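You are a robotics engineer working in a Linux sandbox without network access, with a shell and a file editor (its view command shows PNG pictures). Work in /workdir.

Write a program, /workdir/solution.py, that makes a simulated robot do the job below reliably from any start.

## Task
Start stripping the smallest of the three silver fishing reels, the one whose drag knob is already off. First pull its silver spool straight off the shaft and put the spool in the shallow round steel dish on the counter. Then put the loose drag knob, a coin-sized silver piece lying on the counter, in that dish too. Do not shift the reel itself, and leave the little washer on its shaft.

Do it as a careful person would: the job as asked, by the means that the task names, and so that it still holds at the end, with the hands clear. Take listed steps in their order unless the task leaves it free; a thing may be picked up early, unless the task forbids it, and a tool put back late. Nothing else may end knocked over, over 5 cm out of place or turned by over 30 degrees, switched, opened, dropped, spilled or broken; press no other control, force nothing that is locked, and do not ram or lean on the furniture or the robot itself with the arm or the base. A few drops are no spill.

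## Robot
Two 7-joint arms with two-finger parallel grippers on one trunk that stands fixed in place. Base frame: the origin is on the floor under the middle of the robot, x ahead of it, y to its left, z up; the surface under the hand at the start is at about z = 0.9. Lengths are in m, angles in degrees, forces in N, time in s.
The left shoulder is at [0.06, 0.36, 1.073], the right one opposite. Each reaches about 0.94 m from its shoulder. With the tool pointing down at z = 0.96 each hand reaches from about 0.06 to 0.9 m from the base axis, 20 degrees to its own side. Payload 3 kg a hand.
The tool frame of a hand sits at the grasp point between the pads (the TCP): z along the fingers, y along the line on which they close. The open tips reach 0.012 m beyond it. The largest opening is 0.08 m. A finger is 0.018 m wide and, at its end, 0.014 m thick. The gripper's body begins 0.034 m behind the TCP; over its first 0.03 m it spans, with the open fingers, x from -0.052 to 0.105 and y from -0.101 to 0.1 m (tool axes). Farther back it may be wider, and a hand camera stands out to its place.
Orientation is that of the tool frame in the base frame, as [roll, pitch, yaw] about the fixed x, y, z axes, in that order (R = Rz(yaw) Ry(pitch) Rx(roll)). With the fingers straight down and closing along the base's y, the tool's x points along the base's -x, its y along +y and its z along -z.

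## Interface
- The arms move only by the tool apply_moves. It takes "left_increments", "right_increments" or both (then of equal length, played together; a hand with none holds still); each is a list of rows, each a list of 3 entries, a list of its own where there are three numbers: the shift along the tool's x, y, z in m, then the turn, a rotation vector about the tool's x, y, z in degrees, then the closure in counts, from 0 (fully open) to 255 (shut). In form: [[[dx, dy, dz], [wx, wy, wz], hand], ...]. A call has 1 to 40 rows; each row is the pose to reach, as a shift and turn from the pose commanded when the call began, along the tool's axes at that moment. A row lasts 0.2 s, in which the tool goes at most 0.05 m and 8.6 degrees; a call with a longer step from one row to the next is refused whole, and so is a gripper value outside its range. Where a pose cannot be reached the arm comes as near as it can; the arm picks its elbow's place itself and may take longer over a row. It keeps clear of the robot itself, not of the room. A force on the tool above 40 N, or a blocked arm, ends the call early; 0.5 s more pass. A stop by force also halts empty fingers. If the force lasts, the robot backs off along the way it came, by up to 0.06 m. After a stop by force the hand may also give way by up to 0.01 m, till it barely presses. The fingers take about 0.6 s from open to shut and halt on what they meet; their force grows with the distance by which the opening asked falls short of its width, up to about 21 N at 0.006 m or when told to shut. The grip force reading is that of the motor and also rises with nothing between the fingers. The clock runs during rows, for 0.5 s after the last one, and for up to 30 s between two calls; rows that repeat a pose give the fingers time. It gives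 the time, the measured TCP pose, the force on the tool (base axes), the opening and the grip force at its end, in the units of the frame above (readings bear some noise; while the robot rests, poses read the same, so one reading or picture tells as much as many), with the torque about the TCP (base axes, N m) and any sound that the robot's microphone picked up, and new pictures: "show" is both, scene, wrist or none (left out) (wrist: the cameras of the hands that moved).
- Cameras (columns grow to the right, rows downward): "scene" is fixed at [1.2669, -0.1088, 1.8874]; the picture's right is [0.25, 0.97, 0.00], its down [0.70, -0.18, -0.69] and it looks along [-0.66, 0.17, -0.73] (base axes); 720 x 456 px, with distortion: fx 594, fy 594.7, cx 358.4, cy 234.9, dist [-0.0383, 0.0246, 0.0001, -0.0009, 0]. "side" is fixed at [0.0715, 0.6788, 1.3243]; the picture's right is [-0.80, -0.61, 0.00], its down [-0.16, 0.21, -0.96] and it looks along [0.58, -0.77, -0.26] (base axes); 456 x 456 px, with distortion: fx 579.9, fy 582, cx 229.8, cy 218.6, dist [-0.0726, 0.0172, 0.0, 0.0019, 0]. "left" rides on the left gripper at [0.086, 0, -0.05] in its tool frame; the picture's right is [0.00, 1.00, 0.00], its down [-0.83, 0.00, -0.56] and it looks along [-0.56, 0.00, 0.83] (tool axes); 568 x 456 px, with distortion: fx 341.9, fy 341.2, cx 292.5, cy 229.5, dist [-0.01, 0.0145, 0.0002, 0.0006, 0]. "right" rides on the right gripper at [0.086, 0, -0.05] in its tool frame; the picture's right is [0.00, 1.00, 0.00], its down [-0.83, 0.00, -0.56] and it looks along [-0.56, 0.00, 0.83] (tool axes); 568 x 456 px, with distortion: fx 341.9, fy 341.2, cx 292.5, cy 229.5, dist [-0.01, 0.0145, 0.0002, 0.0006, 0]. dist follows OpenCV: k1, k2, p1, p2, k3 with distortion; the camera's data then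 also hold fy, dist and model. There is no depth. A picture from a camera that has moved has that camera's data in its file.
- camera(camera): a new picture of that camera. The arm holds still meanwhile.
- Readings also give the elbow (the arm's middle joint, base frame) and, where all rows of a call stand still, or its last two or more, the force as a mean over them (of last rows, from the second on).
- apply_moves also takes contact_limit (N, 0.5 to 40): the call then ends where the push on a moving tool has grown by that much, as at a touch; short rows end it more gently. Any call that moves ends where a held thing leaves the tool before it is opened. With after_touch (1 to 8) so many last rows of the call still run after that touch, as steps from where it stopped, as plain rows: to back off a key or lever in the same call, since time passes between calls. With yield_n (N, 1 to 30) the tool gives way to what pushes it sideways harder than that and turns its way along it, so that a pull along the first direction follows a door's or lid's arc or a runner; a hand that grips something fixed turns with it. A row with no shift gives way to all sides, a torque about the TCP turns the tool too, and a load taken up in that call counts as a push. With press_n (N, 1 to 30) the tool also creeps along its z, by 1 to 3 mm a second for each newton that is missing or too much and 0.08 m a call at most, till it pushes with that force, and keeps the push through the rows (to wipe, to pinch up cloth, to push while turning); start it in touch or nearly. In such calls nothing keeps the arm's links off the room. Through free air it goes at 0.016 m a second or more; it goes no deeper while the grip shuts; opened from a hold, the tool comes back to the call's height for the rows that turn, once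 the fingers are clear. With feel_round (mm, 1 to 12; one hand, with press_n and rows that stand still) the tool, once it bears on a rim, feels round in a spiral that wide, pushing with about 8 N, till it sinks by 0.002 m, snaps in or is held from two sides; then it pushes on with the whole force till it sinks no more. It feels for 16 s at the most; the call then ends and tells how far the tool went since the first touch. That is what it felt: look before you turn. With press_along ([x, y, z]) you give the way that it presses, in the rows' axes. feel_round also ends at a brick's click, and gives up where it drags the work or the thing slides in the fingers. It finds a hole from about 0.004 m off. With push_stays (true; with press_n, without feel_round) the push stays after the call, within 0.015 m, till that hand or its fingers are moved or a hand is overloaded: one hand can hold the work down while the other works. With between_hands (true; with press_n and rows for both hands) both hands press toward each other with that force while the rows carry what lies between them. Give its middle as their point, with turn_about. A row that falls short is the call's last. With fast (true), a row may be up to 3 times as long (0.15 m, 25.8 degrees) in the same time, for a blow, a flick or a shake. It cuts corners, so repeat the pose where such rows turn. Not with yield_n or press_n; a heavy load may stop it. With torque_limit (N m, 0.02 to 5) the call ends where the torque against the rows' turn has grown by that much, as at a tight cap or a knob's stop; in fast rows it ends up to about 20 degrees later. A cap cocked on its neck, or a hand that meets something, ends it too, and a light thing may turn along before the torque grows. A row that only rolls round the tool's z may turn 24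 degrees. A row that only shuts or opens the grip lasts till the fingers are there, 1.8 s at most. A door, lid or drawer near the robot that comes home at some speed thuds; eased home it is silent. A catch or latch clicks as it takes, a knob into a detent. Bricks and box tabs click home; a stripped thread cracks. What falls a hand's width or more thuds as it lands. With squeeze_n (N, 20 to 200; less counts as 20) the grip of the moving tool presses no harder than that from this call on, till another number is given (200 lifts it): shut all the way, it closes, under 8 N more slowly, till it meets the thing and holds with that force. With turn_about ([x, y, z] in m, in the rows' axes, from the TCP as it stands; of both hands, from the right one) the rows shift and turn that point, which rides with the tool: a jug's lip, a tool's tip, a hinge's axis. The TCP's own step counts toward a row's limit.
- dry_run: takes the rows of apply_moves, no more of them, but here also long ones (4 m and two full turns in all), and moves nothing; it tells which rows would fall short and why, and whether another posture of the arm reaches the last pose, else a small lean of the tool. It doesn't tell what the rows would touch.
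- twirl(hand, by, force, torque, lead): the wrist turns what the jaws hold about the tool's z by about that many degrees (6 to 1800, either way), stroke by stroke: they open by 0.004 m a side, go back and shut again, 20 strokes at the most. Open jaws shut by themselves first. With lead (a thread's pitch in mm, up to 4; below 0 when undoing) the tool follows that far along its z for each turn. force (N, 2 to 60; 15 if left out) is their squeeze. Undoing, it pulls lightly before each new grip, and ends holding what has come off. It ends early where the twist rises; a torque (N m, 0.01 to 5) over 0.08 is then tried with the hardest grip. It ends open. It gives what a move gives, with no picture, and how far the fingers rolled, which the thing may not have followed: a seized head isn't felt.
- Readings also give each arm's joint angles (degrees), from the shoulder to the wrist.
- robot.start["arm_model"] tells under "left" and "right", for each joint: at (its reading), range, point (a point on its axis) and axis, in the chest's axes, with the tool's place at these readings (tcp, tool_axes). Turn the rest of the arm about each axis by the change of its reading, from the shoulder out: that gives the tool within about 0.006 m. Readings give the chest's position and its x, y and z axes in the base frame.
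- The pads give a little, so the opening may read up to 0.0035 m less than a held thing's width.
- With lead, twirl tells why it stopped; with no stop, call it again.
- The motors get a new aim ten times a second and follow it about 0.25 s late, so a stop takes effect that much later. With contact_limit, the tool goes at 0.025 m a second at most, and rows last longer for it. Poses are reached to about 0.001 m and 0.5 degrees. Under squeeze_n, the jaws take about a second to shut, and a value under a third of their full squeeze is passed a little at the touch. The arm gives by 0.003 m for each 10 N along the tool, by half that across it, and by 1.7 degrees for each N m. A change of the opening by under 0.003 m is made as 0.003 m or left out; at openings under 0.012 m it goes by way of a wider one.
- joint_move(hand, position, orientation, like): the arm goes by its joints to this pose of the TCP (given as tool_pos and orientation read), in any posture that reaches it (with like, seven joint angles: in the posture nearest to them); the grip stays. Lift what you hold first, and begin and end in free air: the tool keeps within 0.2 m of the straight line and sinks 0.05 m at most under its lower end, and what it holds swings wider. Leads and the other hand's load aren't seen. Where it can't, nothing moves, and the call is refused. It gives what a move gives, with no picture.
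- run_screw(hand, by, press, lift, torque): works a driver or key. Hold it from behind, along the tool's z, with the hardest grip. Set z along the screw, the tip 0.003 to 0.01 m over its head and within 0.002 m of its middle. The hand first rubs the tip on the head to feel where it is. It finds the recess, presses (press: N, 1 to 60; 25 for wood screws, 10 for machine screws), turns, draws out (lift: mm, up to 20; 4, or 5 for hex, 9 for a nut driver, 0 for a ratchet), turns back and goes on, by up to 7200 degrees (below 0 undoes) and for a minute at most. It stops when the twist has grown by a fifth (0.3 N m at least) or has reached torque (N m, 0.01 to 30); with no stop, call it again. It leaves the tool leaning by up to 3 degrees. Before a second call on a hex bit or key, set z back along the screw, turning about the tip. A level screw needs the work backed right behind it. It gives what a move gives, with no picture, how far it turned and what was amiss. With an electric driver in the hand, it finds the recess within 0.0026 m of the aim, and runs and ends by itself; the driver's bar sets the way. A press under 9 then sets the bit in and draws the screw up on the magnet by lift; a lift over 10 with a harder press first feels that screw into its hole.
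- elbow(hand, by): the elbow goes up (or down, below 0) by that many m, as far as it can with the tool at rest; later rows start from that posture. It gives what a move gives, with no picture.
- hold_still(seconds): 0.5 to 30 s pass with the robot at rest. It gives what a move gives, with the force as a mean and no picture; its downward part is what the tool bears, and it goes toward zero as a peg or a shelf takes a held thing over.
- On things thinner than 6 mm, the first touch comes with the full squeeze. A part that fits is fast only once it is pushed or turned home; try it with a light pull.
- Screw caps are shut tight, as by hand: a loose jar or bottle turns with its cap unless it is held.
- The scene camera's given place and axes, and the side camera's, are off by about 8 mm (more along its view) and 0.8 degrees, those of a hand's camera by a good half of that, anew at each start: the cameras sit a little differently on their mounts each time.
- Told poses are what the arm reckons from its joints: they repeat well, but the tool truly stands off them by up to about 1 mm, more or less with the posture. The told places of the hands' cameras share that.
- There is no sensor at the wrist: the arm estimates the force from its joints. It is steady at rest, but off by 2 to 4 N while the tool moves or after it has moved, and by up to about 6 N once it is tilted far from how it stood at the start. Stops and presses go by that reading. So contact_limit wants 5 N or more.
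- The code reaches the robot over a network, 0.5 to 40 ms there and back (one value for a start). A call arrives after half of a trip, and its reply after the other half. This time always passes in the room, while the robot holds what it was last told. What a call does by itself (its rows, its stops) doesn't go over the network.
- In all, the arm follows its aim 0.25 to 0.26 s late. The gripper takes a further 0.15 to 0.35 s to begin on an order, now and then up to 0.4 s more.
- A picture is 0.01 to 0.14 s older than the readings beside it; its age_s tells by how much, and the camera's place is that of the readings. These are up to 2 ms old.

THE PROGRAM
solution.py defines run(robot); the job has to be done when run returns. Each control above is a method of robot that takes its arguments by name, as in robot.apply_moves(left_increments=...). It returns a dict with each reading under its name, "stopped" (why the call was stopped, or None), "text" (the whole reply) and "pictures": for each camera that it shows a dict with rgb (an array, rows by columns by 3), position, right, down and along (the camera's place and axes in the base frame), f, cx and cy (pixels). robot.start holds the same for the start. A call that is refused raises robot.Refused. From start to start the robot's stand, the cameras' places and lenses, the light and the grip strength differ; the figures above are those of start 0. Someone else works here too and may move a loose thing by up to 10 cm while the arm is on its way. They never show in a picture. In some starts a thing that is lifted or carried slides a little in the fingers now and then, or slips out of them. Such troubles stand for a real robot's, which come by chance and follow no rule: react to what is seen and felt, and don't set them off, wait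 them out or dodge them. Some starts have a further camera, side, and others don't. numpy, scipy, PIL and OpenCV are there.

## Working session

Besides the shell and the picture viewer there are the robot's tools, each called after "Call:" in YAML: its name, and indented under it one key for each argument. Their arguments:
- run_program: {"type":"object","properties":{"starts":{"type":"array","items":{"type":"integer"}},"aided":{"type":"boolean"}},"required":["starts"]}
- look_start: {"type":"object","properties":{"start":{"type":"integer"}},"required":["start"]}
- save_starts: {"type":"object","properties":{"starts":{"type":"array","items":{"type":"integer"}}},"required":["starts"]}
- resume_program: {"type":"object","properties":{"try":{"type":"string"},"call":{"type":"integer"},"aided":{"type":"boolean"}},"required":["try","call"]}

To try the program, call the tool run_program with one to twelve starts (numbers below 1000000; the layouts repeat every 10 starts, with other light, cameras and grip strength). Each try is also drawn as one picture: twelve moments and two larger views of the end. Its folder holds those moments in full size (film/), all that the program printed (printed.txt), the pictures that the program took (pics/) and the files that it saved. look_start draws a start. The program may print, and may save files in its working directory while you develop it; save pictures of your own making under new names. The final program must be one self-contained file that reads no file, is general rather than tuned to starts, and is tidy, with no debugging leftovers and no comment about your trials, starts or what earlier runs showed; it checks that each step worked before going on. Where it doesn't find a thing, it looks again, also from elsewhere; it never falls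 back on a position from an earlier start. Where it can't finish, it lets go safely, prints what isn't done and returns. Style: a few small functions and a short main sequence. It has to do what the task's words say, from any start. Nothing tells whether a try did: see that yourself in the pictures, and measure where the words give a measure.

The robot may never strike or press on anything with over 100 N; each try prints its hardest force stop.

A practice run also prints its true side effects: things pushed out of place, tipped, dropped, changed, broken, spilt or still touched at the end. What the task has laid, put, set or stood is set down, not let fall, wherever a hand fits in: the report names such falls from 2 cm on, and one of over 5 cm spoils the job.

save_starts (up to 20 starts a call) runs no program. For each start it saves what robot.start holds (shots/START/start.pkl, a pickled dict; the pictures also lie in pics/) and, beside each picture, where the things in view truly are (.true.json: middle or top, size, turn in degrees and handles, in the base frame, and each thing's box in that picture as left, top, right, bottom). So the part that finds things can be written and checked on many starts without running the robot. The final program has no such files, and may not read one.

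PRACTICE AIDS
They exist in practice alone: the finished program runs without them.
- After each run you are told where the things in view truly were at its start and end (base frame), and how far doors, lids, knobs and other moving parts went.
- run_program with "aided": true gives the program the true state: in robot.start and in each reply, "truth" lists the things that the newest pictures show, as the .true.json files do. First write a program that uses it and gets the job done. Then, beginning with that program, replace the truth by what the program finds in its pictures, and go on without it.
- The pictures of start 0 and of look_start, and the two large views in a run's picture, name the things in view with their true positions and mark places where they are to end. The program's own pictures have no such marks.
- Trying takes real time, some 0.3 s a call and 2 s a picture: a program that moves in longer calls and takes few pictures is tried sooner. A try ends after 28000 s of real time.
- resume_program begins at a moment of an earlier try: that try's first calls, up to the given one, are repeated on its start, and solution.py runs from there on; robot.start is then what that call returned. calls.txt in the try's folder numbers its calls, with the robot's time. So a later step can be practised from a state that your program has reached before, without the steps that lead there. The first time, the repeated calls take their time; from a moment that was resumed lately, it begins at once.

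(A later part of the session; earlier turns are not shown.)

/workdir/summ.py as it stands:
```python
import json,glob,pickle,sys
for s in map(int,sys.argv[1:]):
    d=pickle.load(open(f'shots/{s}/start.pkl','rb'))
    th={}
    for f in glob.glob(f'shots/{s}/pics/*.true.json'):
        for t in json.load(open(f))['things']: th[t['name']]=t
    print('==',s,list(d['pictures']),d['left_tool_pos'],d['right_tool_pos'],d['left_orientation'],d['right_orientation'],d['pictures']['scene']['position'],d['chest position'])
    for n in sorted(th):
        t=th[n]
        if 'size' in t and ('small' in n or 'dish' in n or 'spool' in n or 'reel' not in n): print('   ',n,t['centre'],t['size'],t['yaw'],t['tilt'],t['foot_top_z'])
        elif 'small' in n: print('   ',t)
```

View /workdir/v/sc0.png

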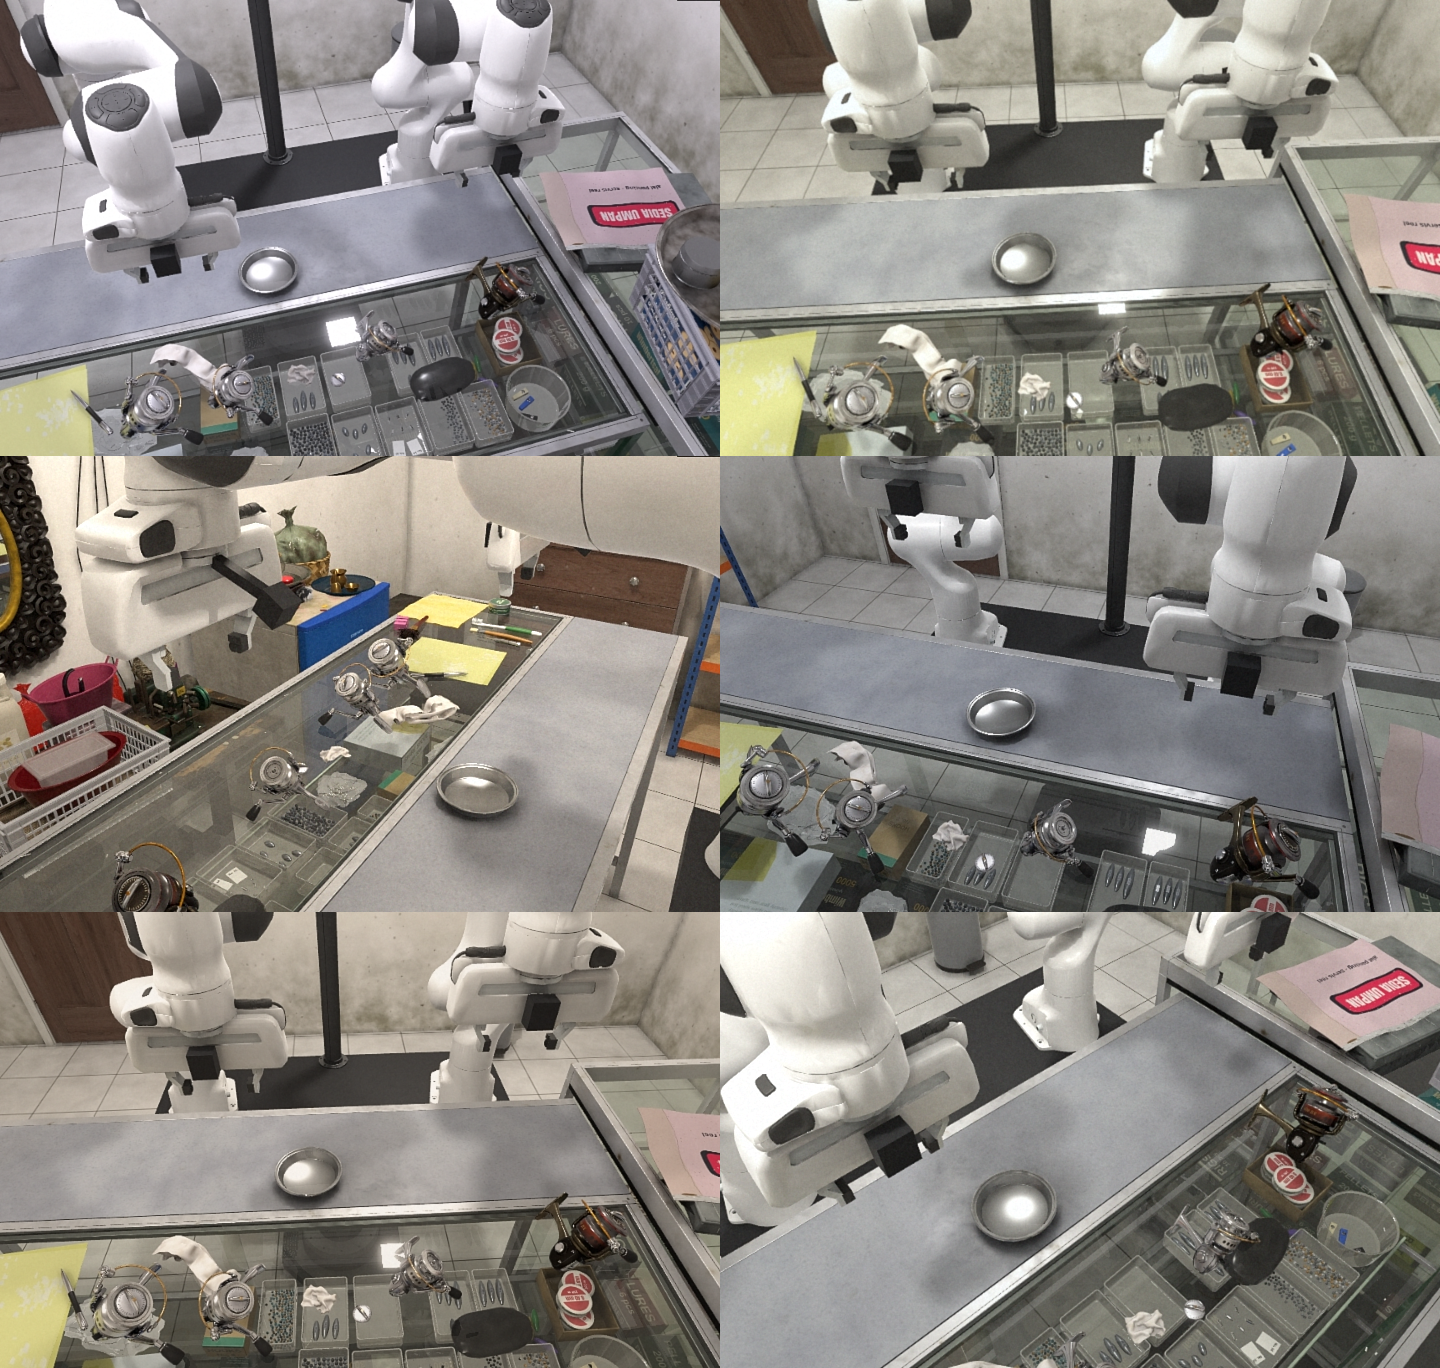

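View /workdir/v/sc1.png

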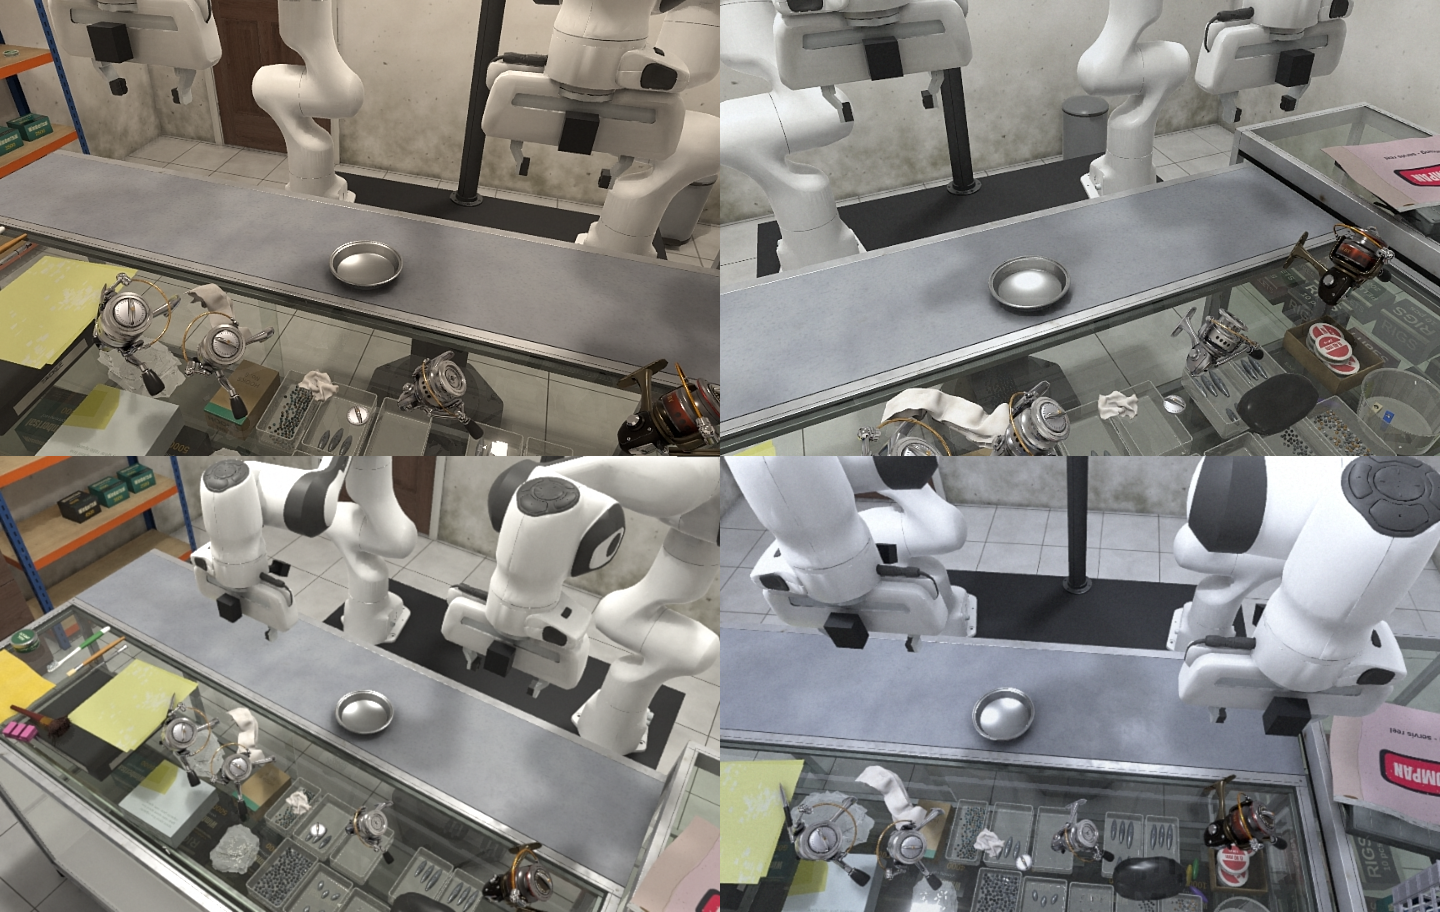

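```bash
cd /workdir; python3 summ.py 12 13 14 15 16 17 18 19 | grep -E "==|dish|small silver reel \[|knob \["; python3 -c "
import cv2,numpy as np
ims=[cv2.imread(f'shots/{s}/pics/000_left.png') for s in range(6)]
cv2.imwrite(f'v/l0.png',np.vstack([np.hstack(ims[i:i+3]) for i in range(0,6,3)]))
"
```

```text
== 12 ['scene', 'right', 'left', 'side'] [0.5699, 0.1733, 1.1929] [0.6019, -0.2634, 1.2197] [-180.0, 0.0, 180.0] [-180.0, 0.1, -179.9] [1.2732 0.0824 1.8955] [-0.0, 0.0002, 1.073]
    parts dish [0.473, -0.1, 0.911] [0.124, 0.121, 0.023] -90.0 0 [0.9, 0.923]
    small silver reel [0.694, 0.064, 0.938] [0.032, 0.087, 0.097] -103.0 40 [0.884, 0.992]
    small silver reel drag knob [0.757, -0.015, 0.906] [0.027, 0.027, 0.012] -90.0 0 [0.9, 0.912]
== 13 ['scene', 'right', 'left', 'side'] [0.5307, 0.252, 1.1815] [0.5868, -0.2022, 1.1908] [180.0, 0.0, 180.0] [180.0, 0.0, 179.9] [1.2929 0.4506 1.7037] [0.0002, -0.0, 1.0731]
    parts dish [0.423, -0.1, 0.911] [0.124, 0.121, 0.023] -90.0 0 [0.9, 0.923]
    small silver reel [0.644, 0.064, 0.938] [0.032, 0.087, 0.097] -103.0 40 [0.884, 0.992]
    small silver reel drag knob [0.707, -0.015, 0.906] [0.027, 0.027, 0.012] -90.0 0 [0.9, 0.912]
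== 14 ['scene', 'right', 'left', 'side'] [0.5461, 0.3002, 1.2072] [0.4585, -0.1577, 1.2723] [180.0, 0.0, 180.0] [-180.0, 0.0, -179.9] [1.0248 0.4422 1.5239] [-0.0, 0.0, 1.0731]
    parts dish [0.473, -0.05, 0.911] [0.124, 0.121, 0.023] -90.0 0 [0.9, 0.923]
    small silver reel [0.694, 0.114, 0.938] [0.032, 0.087, 0.097] -103.0 40 [0.884, 0.992]
    small silver reel drag knob [0.757, 0.035, 0.906] [0.027, 0.027, 0.012] -90.0 0 [0.9, 0.912]
== 15 ['scene', 'right', 'left', 'side'] [0.6357, 0.2486, 1.2743] [0.6143, -0.1969, 1.2048] [-180.0, 0.0, -180.0] [-179.9, 0.0, -179.9] [ 1.0523 -0.1128  1.6194] [0.0001, -0.0001, 1.073]
    parts dish [0.473, -0.1, 0.911] [0.124, 0.121, 0.023] -90.0 0 [0.9, 0.923]
    small silver reel [0.694, 0.064, 0.938] [0.032, 0.087, 0.097] -103.0 40 [0.884, 0.992]
    small silver reel drag knob [0.757, -0.015, 0.906] [0.027, 0.027, 0.012] -90.0 0 [0.9, 0.912]
== 16 ['scene', 'right', 'left', 'side'] [0.508, 0.1799, 1.1732] [0.6195, -0.2053, 1.2063] [-180.0, 0.0, 179.9] [180.0, 0.0, -180.0] [ 1.3237 -0.1998  1.7696] [0.0001, 0.0001, 1.073]
    parts dish [0.423, -0.1, 0.911] [0.124, 0.121, 0.023] -90.0 0 [0.9, 0.923]
    small silver reel [0.644, 0.064, 0.938] [0.032, 0.087, 0.097] -103.0 40 [0.884, 0.992]
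    small silver reel drag knob [0.707, -0.015, 0.906] [0.027, 0.027, 0.012] -90.0 0 [0.9, 0.912]
== 17 ['scene', 'right', 'left', 'side'] [0.484, 0.2467, 1.1919] [0.5805, -0.1792, 1.1702] [-180.0, -0.1, -180.0] [180.0, 0.0, -180.0] [ 1.1389 -0.02    1.5199] [-0.0001, 0.0001, 1.073]
    parts dish [0.473, -0.05, 0.911] [0.124, 0.121, 0.023] -90.0 0 [0.9, 0.923]
    small silver reel [0.694, 0.114, 0.938] [0.032, 0.087, 0.097] -103.0 40 [0.884, 0.992]
    small silver reel drag knob [0.757, 0.035, 0.906] [0.027, 0.027, 0.012] -90.0 0 [0.9, 0.912]
== 18 ['scene', 'right', 'left', 'side'] [0.6183, 0.3168, 1.2007] [0.5983, -0.3196, 1.2589] [180.0, 0.0, -180.0] [-180.0, 0.0, 180.0] [0.8814 0.4624 1.6384] [0.0, 0.0, 1.0731]
    parts dish [0.473, -0.1, 0.911] [0.124, 0.121, 0.023] -90.0 0 [0.9, 0.923]
    small silver reel [0.694, 0.064, 0.938] [0.032, 0.087, 0.097] -103.0 40 [0.884, 0.992]
    small silver reel drag knob [0.757, -0.015, 0.906] [0.027, 0.027, 0.012] -90.0 0 [0.9, 0.912]
== 19 ['scene', 'right', 'left', 'side'] [0.4771, 0.2185, 1.2627] [0.6104, -0.3258, 1.2701] [-180.0, 0.0, 179.9] [-179.9, 0.0, -179.9] [ 1.0242 -0.3199  1.5854] [-0.0, -0.0001, 1.073]
    parts dish [0.423, -0.1, 0.911] [0.124, 0.121, 0.023] -90.0 0 [0.9, 0.923]
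    small silver reel [0.644, 0.064, 0.938] [0.032, 0.087, 0.097] -103.0 40 [0.884, 0.992]
    small silver reel drag knob [0.707, -0.015, 0.906] [0.027, 0.027, 0.012] -90.0 0 [0.9, 0.912]
```

View /workdir/v/l0.png

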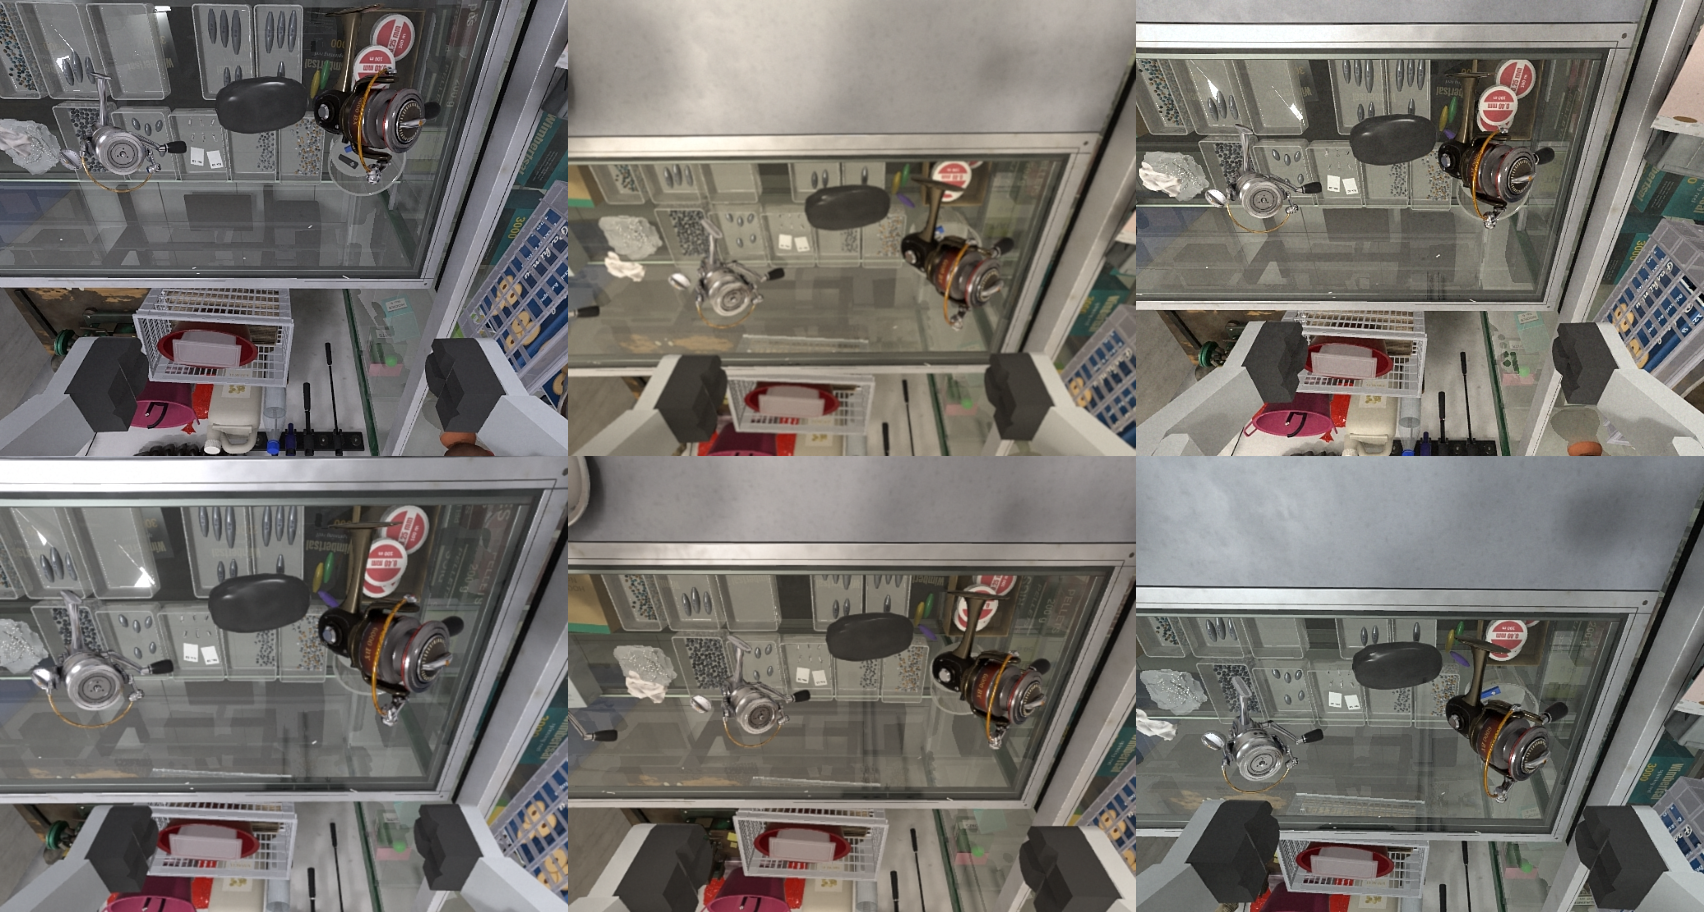

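```bash
cd /workdir; cat > base.py <<'E'
import numpy as np, cv2, pickle
from scipy.spatial.transform import Rotation as Rot

def unit(v):
    v=np.asarray(v,float); return v/np.linalg.norm(v)

def frame(z,xhint):
    z=unit(z); x=unit(np.asarray(xhint,float)-np.dot(xhint,z)*z)
    return np.column_stack([x,np.cross(z,x),z])

CAM_P=np.array([0.086,0,-0.05]); CAM_A=unit([-0.5626,0,0.8268])
class Arm:
    def __init__(s,robot,hand):
        s.r=robot; s.h=hand; s.last=robot.start; s.grip=0
    @property
    def p(s): return np.array(s.last[s.h+'_tool_pos'])
    @property
    def R(s): return Rot.from_euler('xyz',s.last[s.h+'_orientation'],degrees=True).as_matrix()
    def rows(s,p,R,step=0.04,turn=8.0,hold=0):
        d=s.R.T@(np.asarray(p)-s.p); w=Rot.from_matrix(s.R.T@R).as_rotvec(degrees=True)
        n=max(1,int(np.ceil(max(np.linalg.norm(d)/step,np.linalg.norm(w)/turn))))
        return [[(d*min(k,n)/n).tolist(),(w*min(k,n)/n).tolist(),s.grip] for k in range(1,n+1+hold)]
    def move(s,p,R=None,step=0.04,turn=8.0,hold=1,**kw):
        R=s.R if R is None else R
        s.last=s.r.apply_moves(**{s.h+'_increments':s.rows(p,R,step,turn,hold)},**kw)
        if s.last['stopped']: print('STOP',s.last['stopped'])
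        return s.last
    def jaws(s,g,n=3,**kw):
        s.grip=int(g)
        s.last=s.r.apply_moves(**{s.h+'_increments':[[[0,0,0],[0,0,0],s.grip]]*n},**kw)
        return s.last
    def look(s):
        return s.r.camera(camera=s.h)
    def say(s,t=''):
        L=s.last;h=s.h
        print(t,L['time_s'],L[h+'_tool_pos'],L[h+'_orientation'],'F',L[h+'_contact_force'],'T',L[h+'_ft_torque'],'gap',L[h+'_finger_gap'],L[h+'_grip_force'],L[h+'_joint angles'],L['stopped'])

def view_pose(target,direction,dist,xhint):
    """tool pose whose camera looks along direction at target"""
    C=frame(direction,xhint); T=frame(CAM_A,[1,0,0])
    R=C@T.T
    return np.asarray(target)-unit(direction)*dist-R@CAM_P,R
def truth(rep,name):
    for t in rep['truth']:
        if t['name']==name: return t
E
cat > main_x1.py <<'E'
def run(robot):
    print(type(robot.start['truth']), str(robot.start['truth'])[:300])
    L=Arm(robot,'left')
    c=np.array(truth(robot.start,'small silver reel spool')['centre']); a=unit([-0.05,0.64,0.77])
    k=np.array(truth(robot.start,'small silver reel drag knob')['centre'])
    Rr=Arm(robot,'right'); Rr.move([0.45,-0.4,1.25]); L.last=Rr.last
    out=[]
    def shot(p,R):
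        L.move(p,R,hold=2); L.say(); r=L.look(); out.append(r)
    shot(*view_pose(c,-a,0.25,[-1,0,0]))
    print(out[0].keys(), out[0]['text'])
    shot(c+a*0.08,frame(-a,[-1,0,0]))
    shot(*view_pose(c,-a,0.17,[-1,0,0]))
    shot(*view_pose(c,[0,0,-1],0.17,[-1,0,0]))
    shot(*view_pose(c,[0.8,0,-0.6],0.15,[-1,0,0]))
    shot(*view_pose(c,[0.4,0.4,-0.8],0.17,[-1,0,0]))
    shot(k+[0,0,0.15],frame([0,0,-1],[-1,0,0]))
    shot(*view_pose(k,[0,0,-1],0.19,[-1,0,0]))
    pickle.dump(out,open('out.pkl','wb'))
E
cat base.py main_x1.py > solution.py
```

```text
(no output)
```

Call:
run_program:
  starts: [0]
  aided: true

```text
start 0: the program ran to its end; ended at 17 s after 17 calls; force stops 0; side effects: none; picture: runs/002_start0/film.png
truly, at the start (base frame, m): small silver reel middle [0.644, 0.064, 0.938], turned -103.0 degrees; small silver reel spool middle [0.672, 0.08, 0.962], turned -103.0 degrees; parts dish middle [0.423, -0.1, 0.911], turned -90.0 degrees; small silver reel drag knob middle [0.707, -0.015, 0.906], turned -90.0 degrees; large silver reel drag knob middle [0.727, -0.316, 1.005], turned -115.0 degrees; medium silver reel drag knob middle [0.723, -0.181, 0.99], turned -129.0 degrees; large silver reel bail middle [0.698, -0.34, 0.996], turned to -0.0 degrees (shut 0.0, open 118.0); medium silver reel bail middle [0.738, -0.208, 0.979], turned to -0.0 degrees (shut 0.0, open 118.0); medium silver reel spool middle [0.716, -0.196, 0.97], turned -129.0 degrees; large silver reel spool middle [0.725, -0.335, 0.982], turned -115.0 degrees; bronze reel bail middle [0.651, 0.348, 1.0], turned to -0.0 degrees (shut 0.0, open 118.0); bronze reel drag knob middle [0.628, 0.377, 1.002], turned -93.0 degrees; medium silver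 reel rotor middle [0.711, -0.209, 0.953], turned to -0.0 degrees (shut 0.0, open 360.0); bronze reel spool middle [0.632, 0.359, 0.98], turned -93.0 degrees; medium silver reel anti-reverse switch middle [0.722, -0.235, 0.939], turned to -22.0 degrees (shut -22.0, open 22.0); large silver reel rotor middle [0.723, -0.352, 0.962], turned to 0.0 degrees (shut 0.0, open 360.0)
truly, at the end (base frame, m): small silver reel middle [0.644, 0.064, 0.938], turned -103.0 degrees; small silver reel spool middle [0.672, 0.08, 0.962], turned -103.0 degrees; parts dish middle [0.423, -0.1, 0.911], turned -90.0 degrees; small silver reel drag knob middle [0.707, -0.015, 0.906], turned -90.0 degrees; small silver reel anti-reverse switch middle [0.692, 0.052, 0.934], turned to -22.0 degrees (shut -22.0, open 22.0); small silver reel rotor middle [0.673, 0.068, 0.946], turned to -0.0 degrees (shut 0.0, open 360.0); small silver reel bail middle [0.691, 0.092, 0.959], turned to -0.0 degrees (shut 0.0, open 118.0); torn tissue scrap middle [0.682, -0.079, 0.906], its own corners [[0.654, -0.092, 0.902], [0.689, -0.105, 0.9], [0.698, -0.074, 0.902], [0.679, -0.052, 0.9]], 64% lying open; small silver reel crank middle [0.678, 0.085, 0.913], turned to -0.0 degrees (shut 0.0, open 360.0); medium silver reel drag knob middle [0.723, -0.181, 0.99], turned -129.0 degrees; medium silver reel spool middle [0.716, -0.196, 0.97], turned -129.0 degrees; small silver reel grip middle [0.687, 0.126, 0.913], turned to 0.0 degrees (shut 0.0, open 360.0); medium silver reel grip middle [0.755, -0.157, 0.915], turned to 0.0 degrees (shut 0.0, open 360.0); medium silver reel bail middle [0.738, -0.208, 0.979], turned to -0.0 degrees (shut 0.0, open 118.0); medium silver reel rotor middle [0.711, -0.209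, 0.953], turned to -0.0 degrees (shut 0.0, open 360.0); medium silver reel crank middle [0.725, -0.194, 0.915], turned to -0.0 degrees (shut 0.0, open 360.0)
truly, parts that move: large silver reel bail turns from 0 (shut) to 118 (open) degrees: -0 at the start, -0 to -0 on the way, -0 at the end; medium silver reel bail turns from 0 (shut) to 118 (open) degrees: -0 at the start, -0 to -0 on the way, -0 at the end; bronze reel bail turns from 0 (shut) to 118 (open) degrees: -0 at the start, -0 to -0 on the way, -0 at the end; medium silver reel rotor turns from 0 (shut) to 360 (open) degrees: -0 at the start, -0 to -0 on the way, -0 at the end; medium silver reel anti-reverse switch turns from -22 (shut) to 22 (open) degrees: -22 at the start, -22 to -22 on the way, -22 at the end; large silver reel rotor turns from 0 (shut) to 360 (open) degrees: 0 at the start, 0 to 0 on the way, 0 at the end; bronze reel rotor turns from 0 (shut) to 360 (open) degrees: -0 at the start, -0 to -0 on the way, -0 at the end; bronze reel anti-reverse switch turns from -22 (shut) to 22 (open) degrees: -22 at the start, -22 to -22 on the way, -22 at the end
<class 'list'> [{'name': 'small silver reel', 'centre': [0.644, 0.064, 0.938], 'size': [0.032, 0.087, 0.097], 'yaw': -103.0, 'tilt': 40, 'foot_top_z': [0.884, 0.992]}, {'name': 'small silver reel spool', 'centre': [0.672, 0.08, 0.962], 'size': [0.045, 0.044, 0.038], 'yaw': -103.0, 'tilt': 40, 'foot_top_z': [0.93, 
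 4.5 [0.707, 0.1833, 1.0866] [-135.7, -23.6, 158.9] F [-1.2, -0.2, -0.4] T [-0.28, 0.01, 0.07] gap 0.0799 0.1 [-2.2, 47.8, 10.8, 50.1, 32.2, 111.8, 0.1] None
dict_keys(['stopped', 'text', 'taken', 'truth', 'pictures']) taken
 6.4 [0.6679, 0.1314, 1.0228] [-140.4, 2.2, -178.2] F [-0.8, -0.4, 0.0] T [-0.17, -0.03, 0.08] gap 0.0799 0.1 [2.6, 16.5, 11.5, 110.0, 46.5, 50.7, -15.2] None
 8.3 [0.7103, 0.133, 1.0259] [-135.7, -23.5, 158.5] F [-1.5, -0.3, 0.9] T [-0.25, -0.14, 0.04] gap 0.0799 0.2 [1.2, 50.9, 11.9, 53.7, 31.4, 103.8, -0.7] None
 9.6 [0.711, 0.1133, 1.0312] [-151.9, -29.3, 165.5] F [-0.5, -1.6, -0.7] T [-0.08, 0.0, -0.01] gap 0.0799 0.0 [8.4, 65.0, 11.9, 24.2, 20.6, 117.4, 14.4] None
 12.3 [0.6489, 0.0801, 1.033] [179.5, 18.8, 179.9] F [-0.7, -1.4, -1.8] T [0.2, -0.25, -0.1] gap 0.0799 0.0 [31.0, 12.7, -4.5, 113.1, -12.6, 38.3, 35.6] None
 14.4 [0.6791, 0.0389, 1.0429] [153.6, -9.1, -175.7] F [-0.4, -1.4, 0.0] T [0.23, -0.15, -0.09] gap 0.0799 0.1 [34.8, 54.6, -5.3, 37.5, -12.9, 110.1, 30.9] None
 16.1 [0.7066, -0.0147, 1.056] [179.8, 0.1, -179.8] F [-0.4, -1.1, -1.2] T [0.08, 0.06, -0.06] gap 0.0799 0.1 [29.1, 40.1, 1.7, 61.8, -1.3, 78.1, 30.8] None
 17.3 [0.7163, -0.0147, 1.0434] [179.7, -8.2, -179.8] F [0.0, -1.3, 1.0] T [0.1, 0.04, -0.08] gap 0.0799 0.0 [27.6, 59.3, 3.3, 28.7, 1.0, 99.3, 29.8] None
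```

```bash
cd /workdir; ls runs/002_start0 runs/002_start0/pics; cat runs/002_start0/calls.txt | cut -c1-200; cat > mont.py <<'E'
import cv2,numpy as np,sys
def mont(ims,cols,out,scale=1):
    h=max(i.shape[0] for i in ims); w=max(i.shape[1] for i in ims)
    ims=[cv2.copyMakeBorder(i if i.ndim==3 else cv2.cvtColor(i,cv2.COLOR_GRAY2BGR),0,h-i.shape[0],0,w-i.shape[1],0) for i in ims]
    while len(ims)%cols: ims.append(np.zeros_like(ims[0]))
    m=np.vstack([np.hstack(ims[i:i+cols]) for i in range(0,len(ims),cols)])
    if scale!=1: m=cv2.resize(m,None,fx=scale,fy=scale,interpolation=cv2.INTER_AREA if scale<1 else cv2.INTER_CUBIC)
    cv2.imwrite(out,m)
if __name__=='__main__':
    mont([cv2.imread(f) for f in sys.argv[4:]],int(sys.argv[2]),sys.argv[1],float(sys.argv[3]))
E
python3 mont.py v/a.png 3 1 $(ls runs/002_start0/pics/*left.png | tail -8)
```

```text
runs/002_start0:
calls.txt
film
film.png
out.pkl
pics
printed.txt
solution.py

runs/002_start0/pics:
000_left.json
000_left.png
000_right.json
000_right.png
000_scene.json
000_scene.png
000_side.json
000_side.png
003_left.json
003_left.png
006_left.json
006_left.png
008_left.json
008_left.png
010_left.json
010_left.png
013_left.json
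013_left.png
015_left.json
015_left.png
017_left.json
017_left.png
019_left.json
019_left.png
1 2.1 s apply_moves
2 4.5 s apply_moves
3 4.5 s camera
4 6.4 s apply_moves
5 6.4 s camera
6 8.3 s apply_moves
7 8.3 s camera
8 9.6 s apply_moves
9 9.6 s camera
10 12.3 s apply_moves
11 12.3 s camera
12 14.4 s apply_moves
13 14.4 s camera
14 16.1 s apply_moves
15 16.1 s camera
16 17.3 s apply_moves
17 17.3 s camera
```

View /workdir/v/a.png

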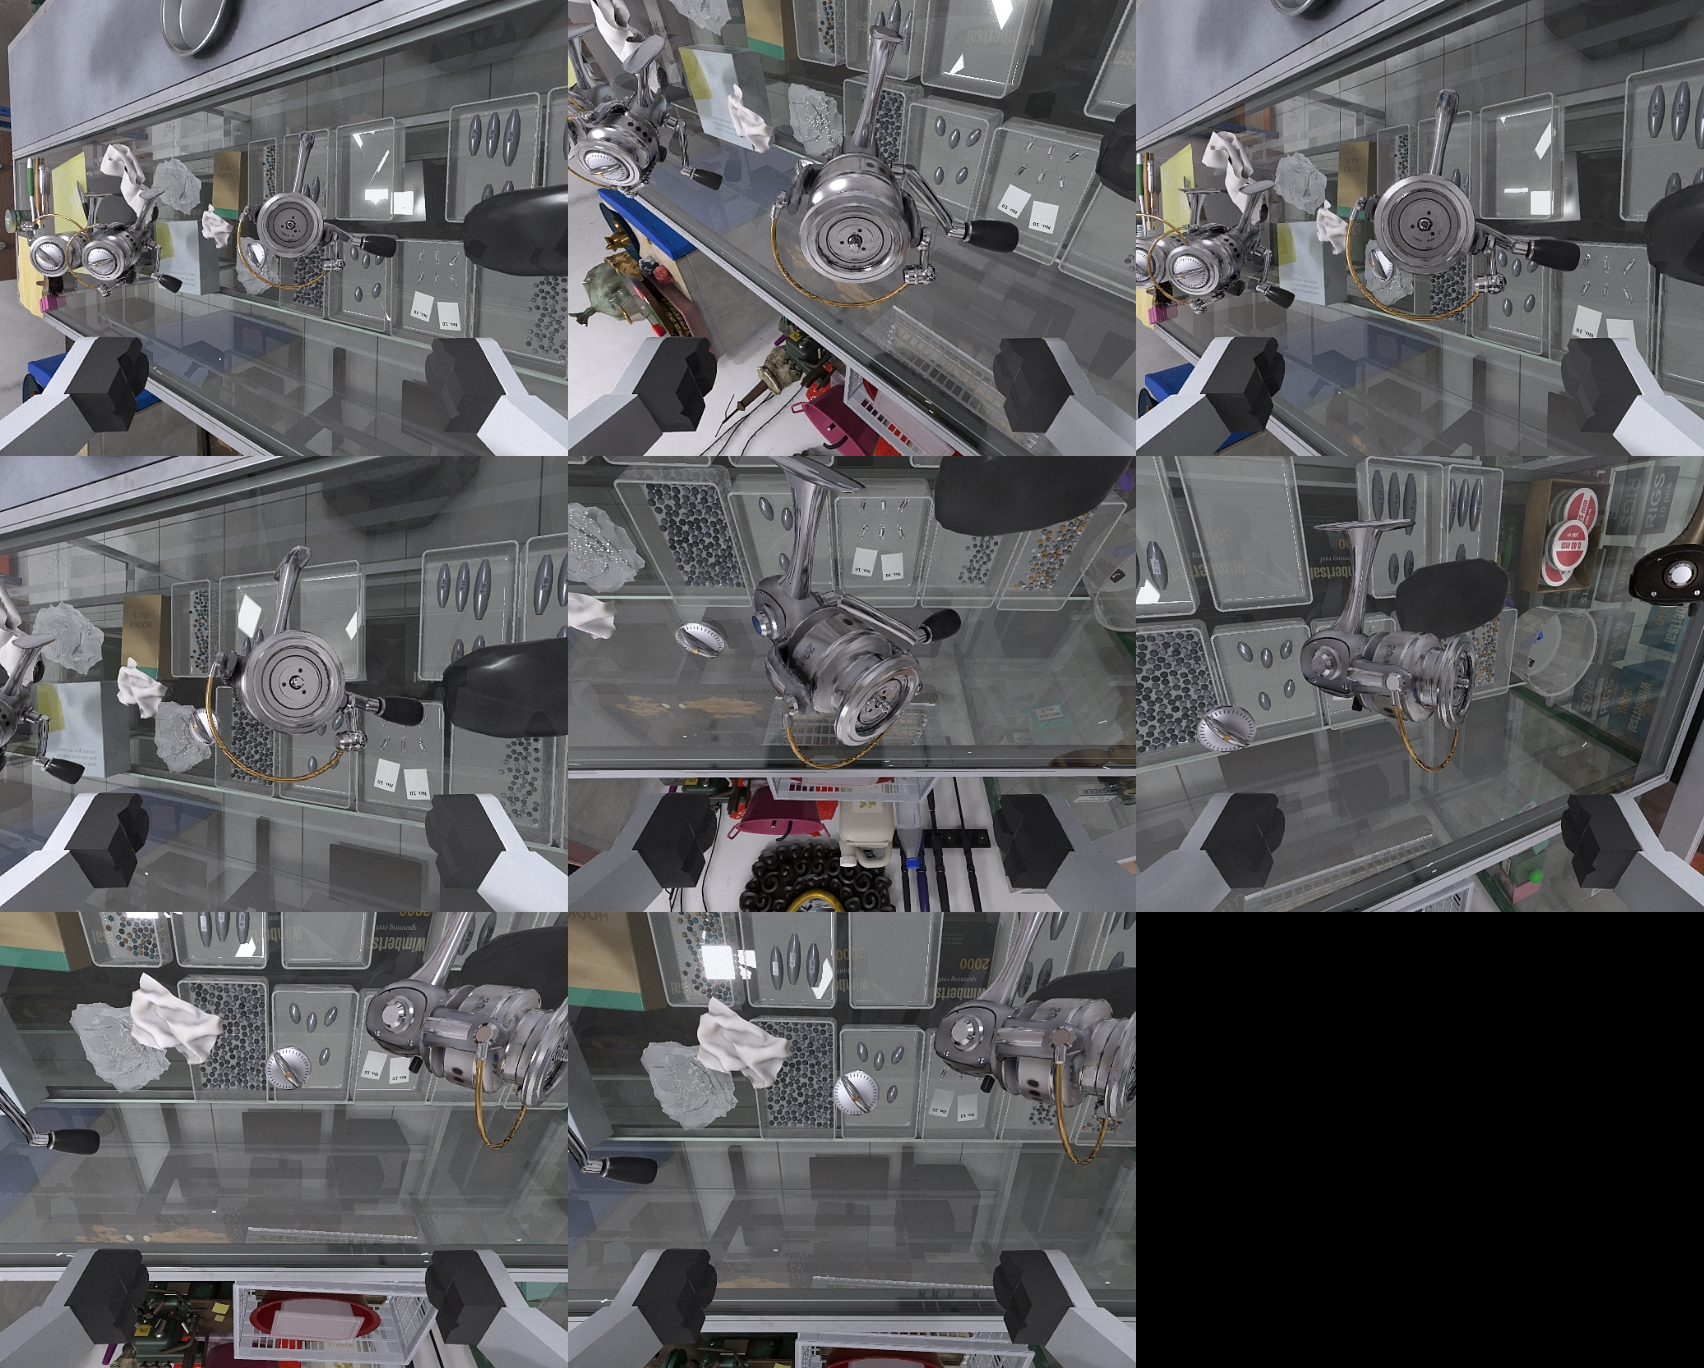

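```bash
cd /workdir; python3 -c "
import cv2,numpy as np
from mont import mont
def cr(f,x,y,r=110,s=3.5): 
    im=cv2.imread('runs/002_start0/pics/%s_left.png'%f); im=cv2.copyMakeBorder(im,200,200,200,200,0)
    return cv2.resize(im[y-r+200:y+r+200,x-r+200:x+r+200],(700,700),interpolation=cv2.INTER_CUBIC)
mont([cr('006',287,225),cr('010',290,230),cr('013',280,215),cr('015',260,220)],2,'v/a.png')
"
```

```text
(no output)
```

View /workdir/v/a.png

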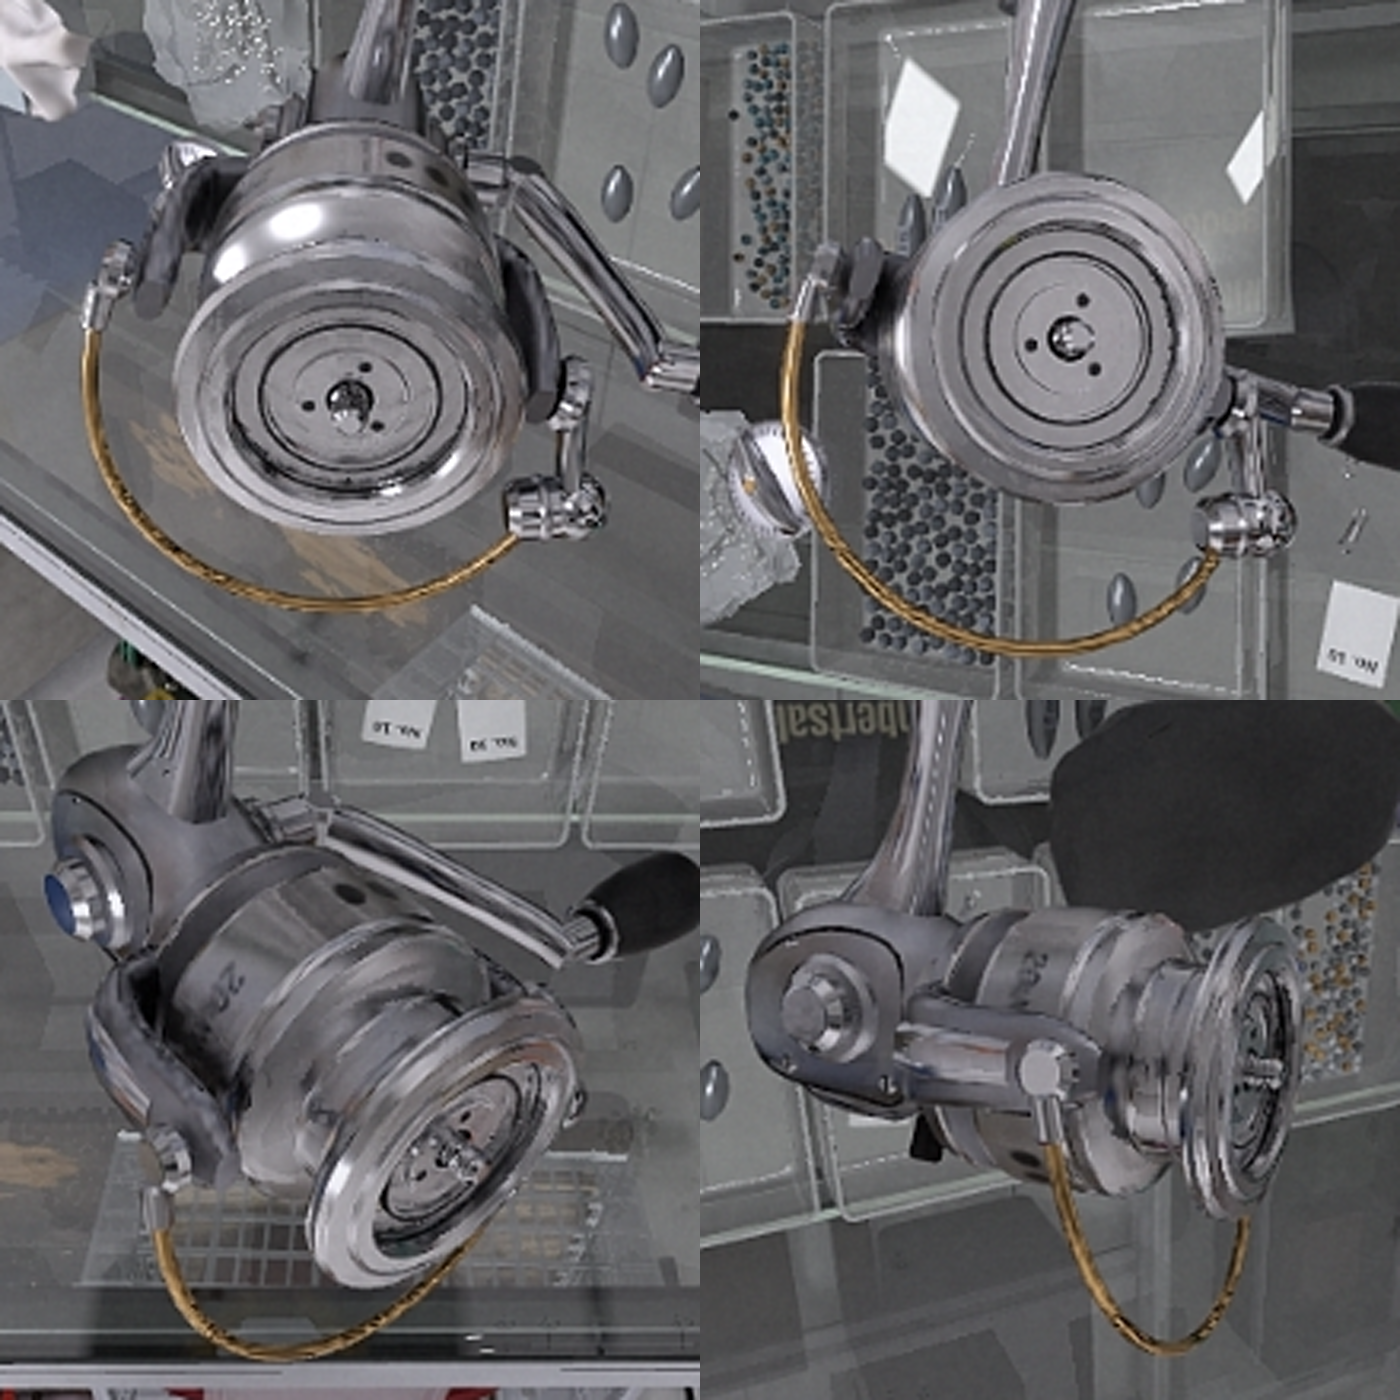

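```bash
cd /workdir; cat > main_x2.py <<'E'
def tr(rep):
    for t in rep.get('truth',[]):
        if t['name'] in ('small silver reel','small silver reel spool','small silver reel drag knob','parts dish') or 'washer' in t['name']: print('      ',t['name'],t['centre'],t.get('size'),t.get('yaw'),t.get('tilt'))
def run(robot):
    L=Arm(robot,'left')
    c=np.array(truth(robot.start,'small silver reel spool')['centre']); a=unit([-0.052,0.641,0.766])
    k=np.array(truth(robot.start,'small silver reel drag knob')['centre'])
    d=np.array(truth(robot.start,'parts dish')['centre'])
    Rr=Arm(robot,'right'); Rr.move([0.45,-0.4,1.25]); L.last=Rr.last
    R=frame(-a,[-1,0,0])
    L.grip=50
    L.move(c+a*0.08,R,hold=2); L.say('pre'); tr(L.look())
    L.move(c+a*0.021,R,step=0.01,hold=2); L.say('at');
    L.move(c+a*0.021,R,step=0.01,hold=2); L.say('at'); tr(L.look())
    L.jaws(255,n=8,squeeze_n=20); L.say('shut'); tr(L.look())
    for i in range(1,9):
        L.move(c+a*(0.021+0.006*i),R,step=0.002,hold=2); L.say('pull'); 
        if i%2==0: tr(L.look())
    L.move(c+a*0.09,R); tr(L.look())
    D=frame([0,0,-1],[-1,0,0])
    L.move([d[0]+0.1,d[1]+0.1,1.02],D,hold=2); L.say('up'); tr(L.look())
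    L.move([d[0],d[1]+0.018,0.99],D,hold=2); L.say('over'); tr(L.look())
    L.move([d[0],d[1]+0.018,0.935],D,step=0.004,hold=0,contact_limit=5); L.say('down'); tr(L.look())
    L.jaws(70,n=4); L.say('open')
    L.move([d[0],d[1]+0.018,1.04],D,hold=2); tr(L.look())
    K=frame([0.17,0,-1],[-1,0,0])
    L.grip=90
    L.move(k+[0,0,0.12],K,hold=2); L.say('overk'); tr(L.look())
    L.move([k[0]-0.001,k[1],0.916],K,step=0.01,hold=2); L.say('atk'); tr(L.look())
    L.jaws(255,n=8); L.say('shut'); tr(L.look())
    L.move([k[0],k[1],0.96],K,step=0.02,hold=2); L.say('lift'); tr(L.look())
E
cat base.py main_x2.py > solution.py
```

```text
(no output)
```

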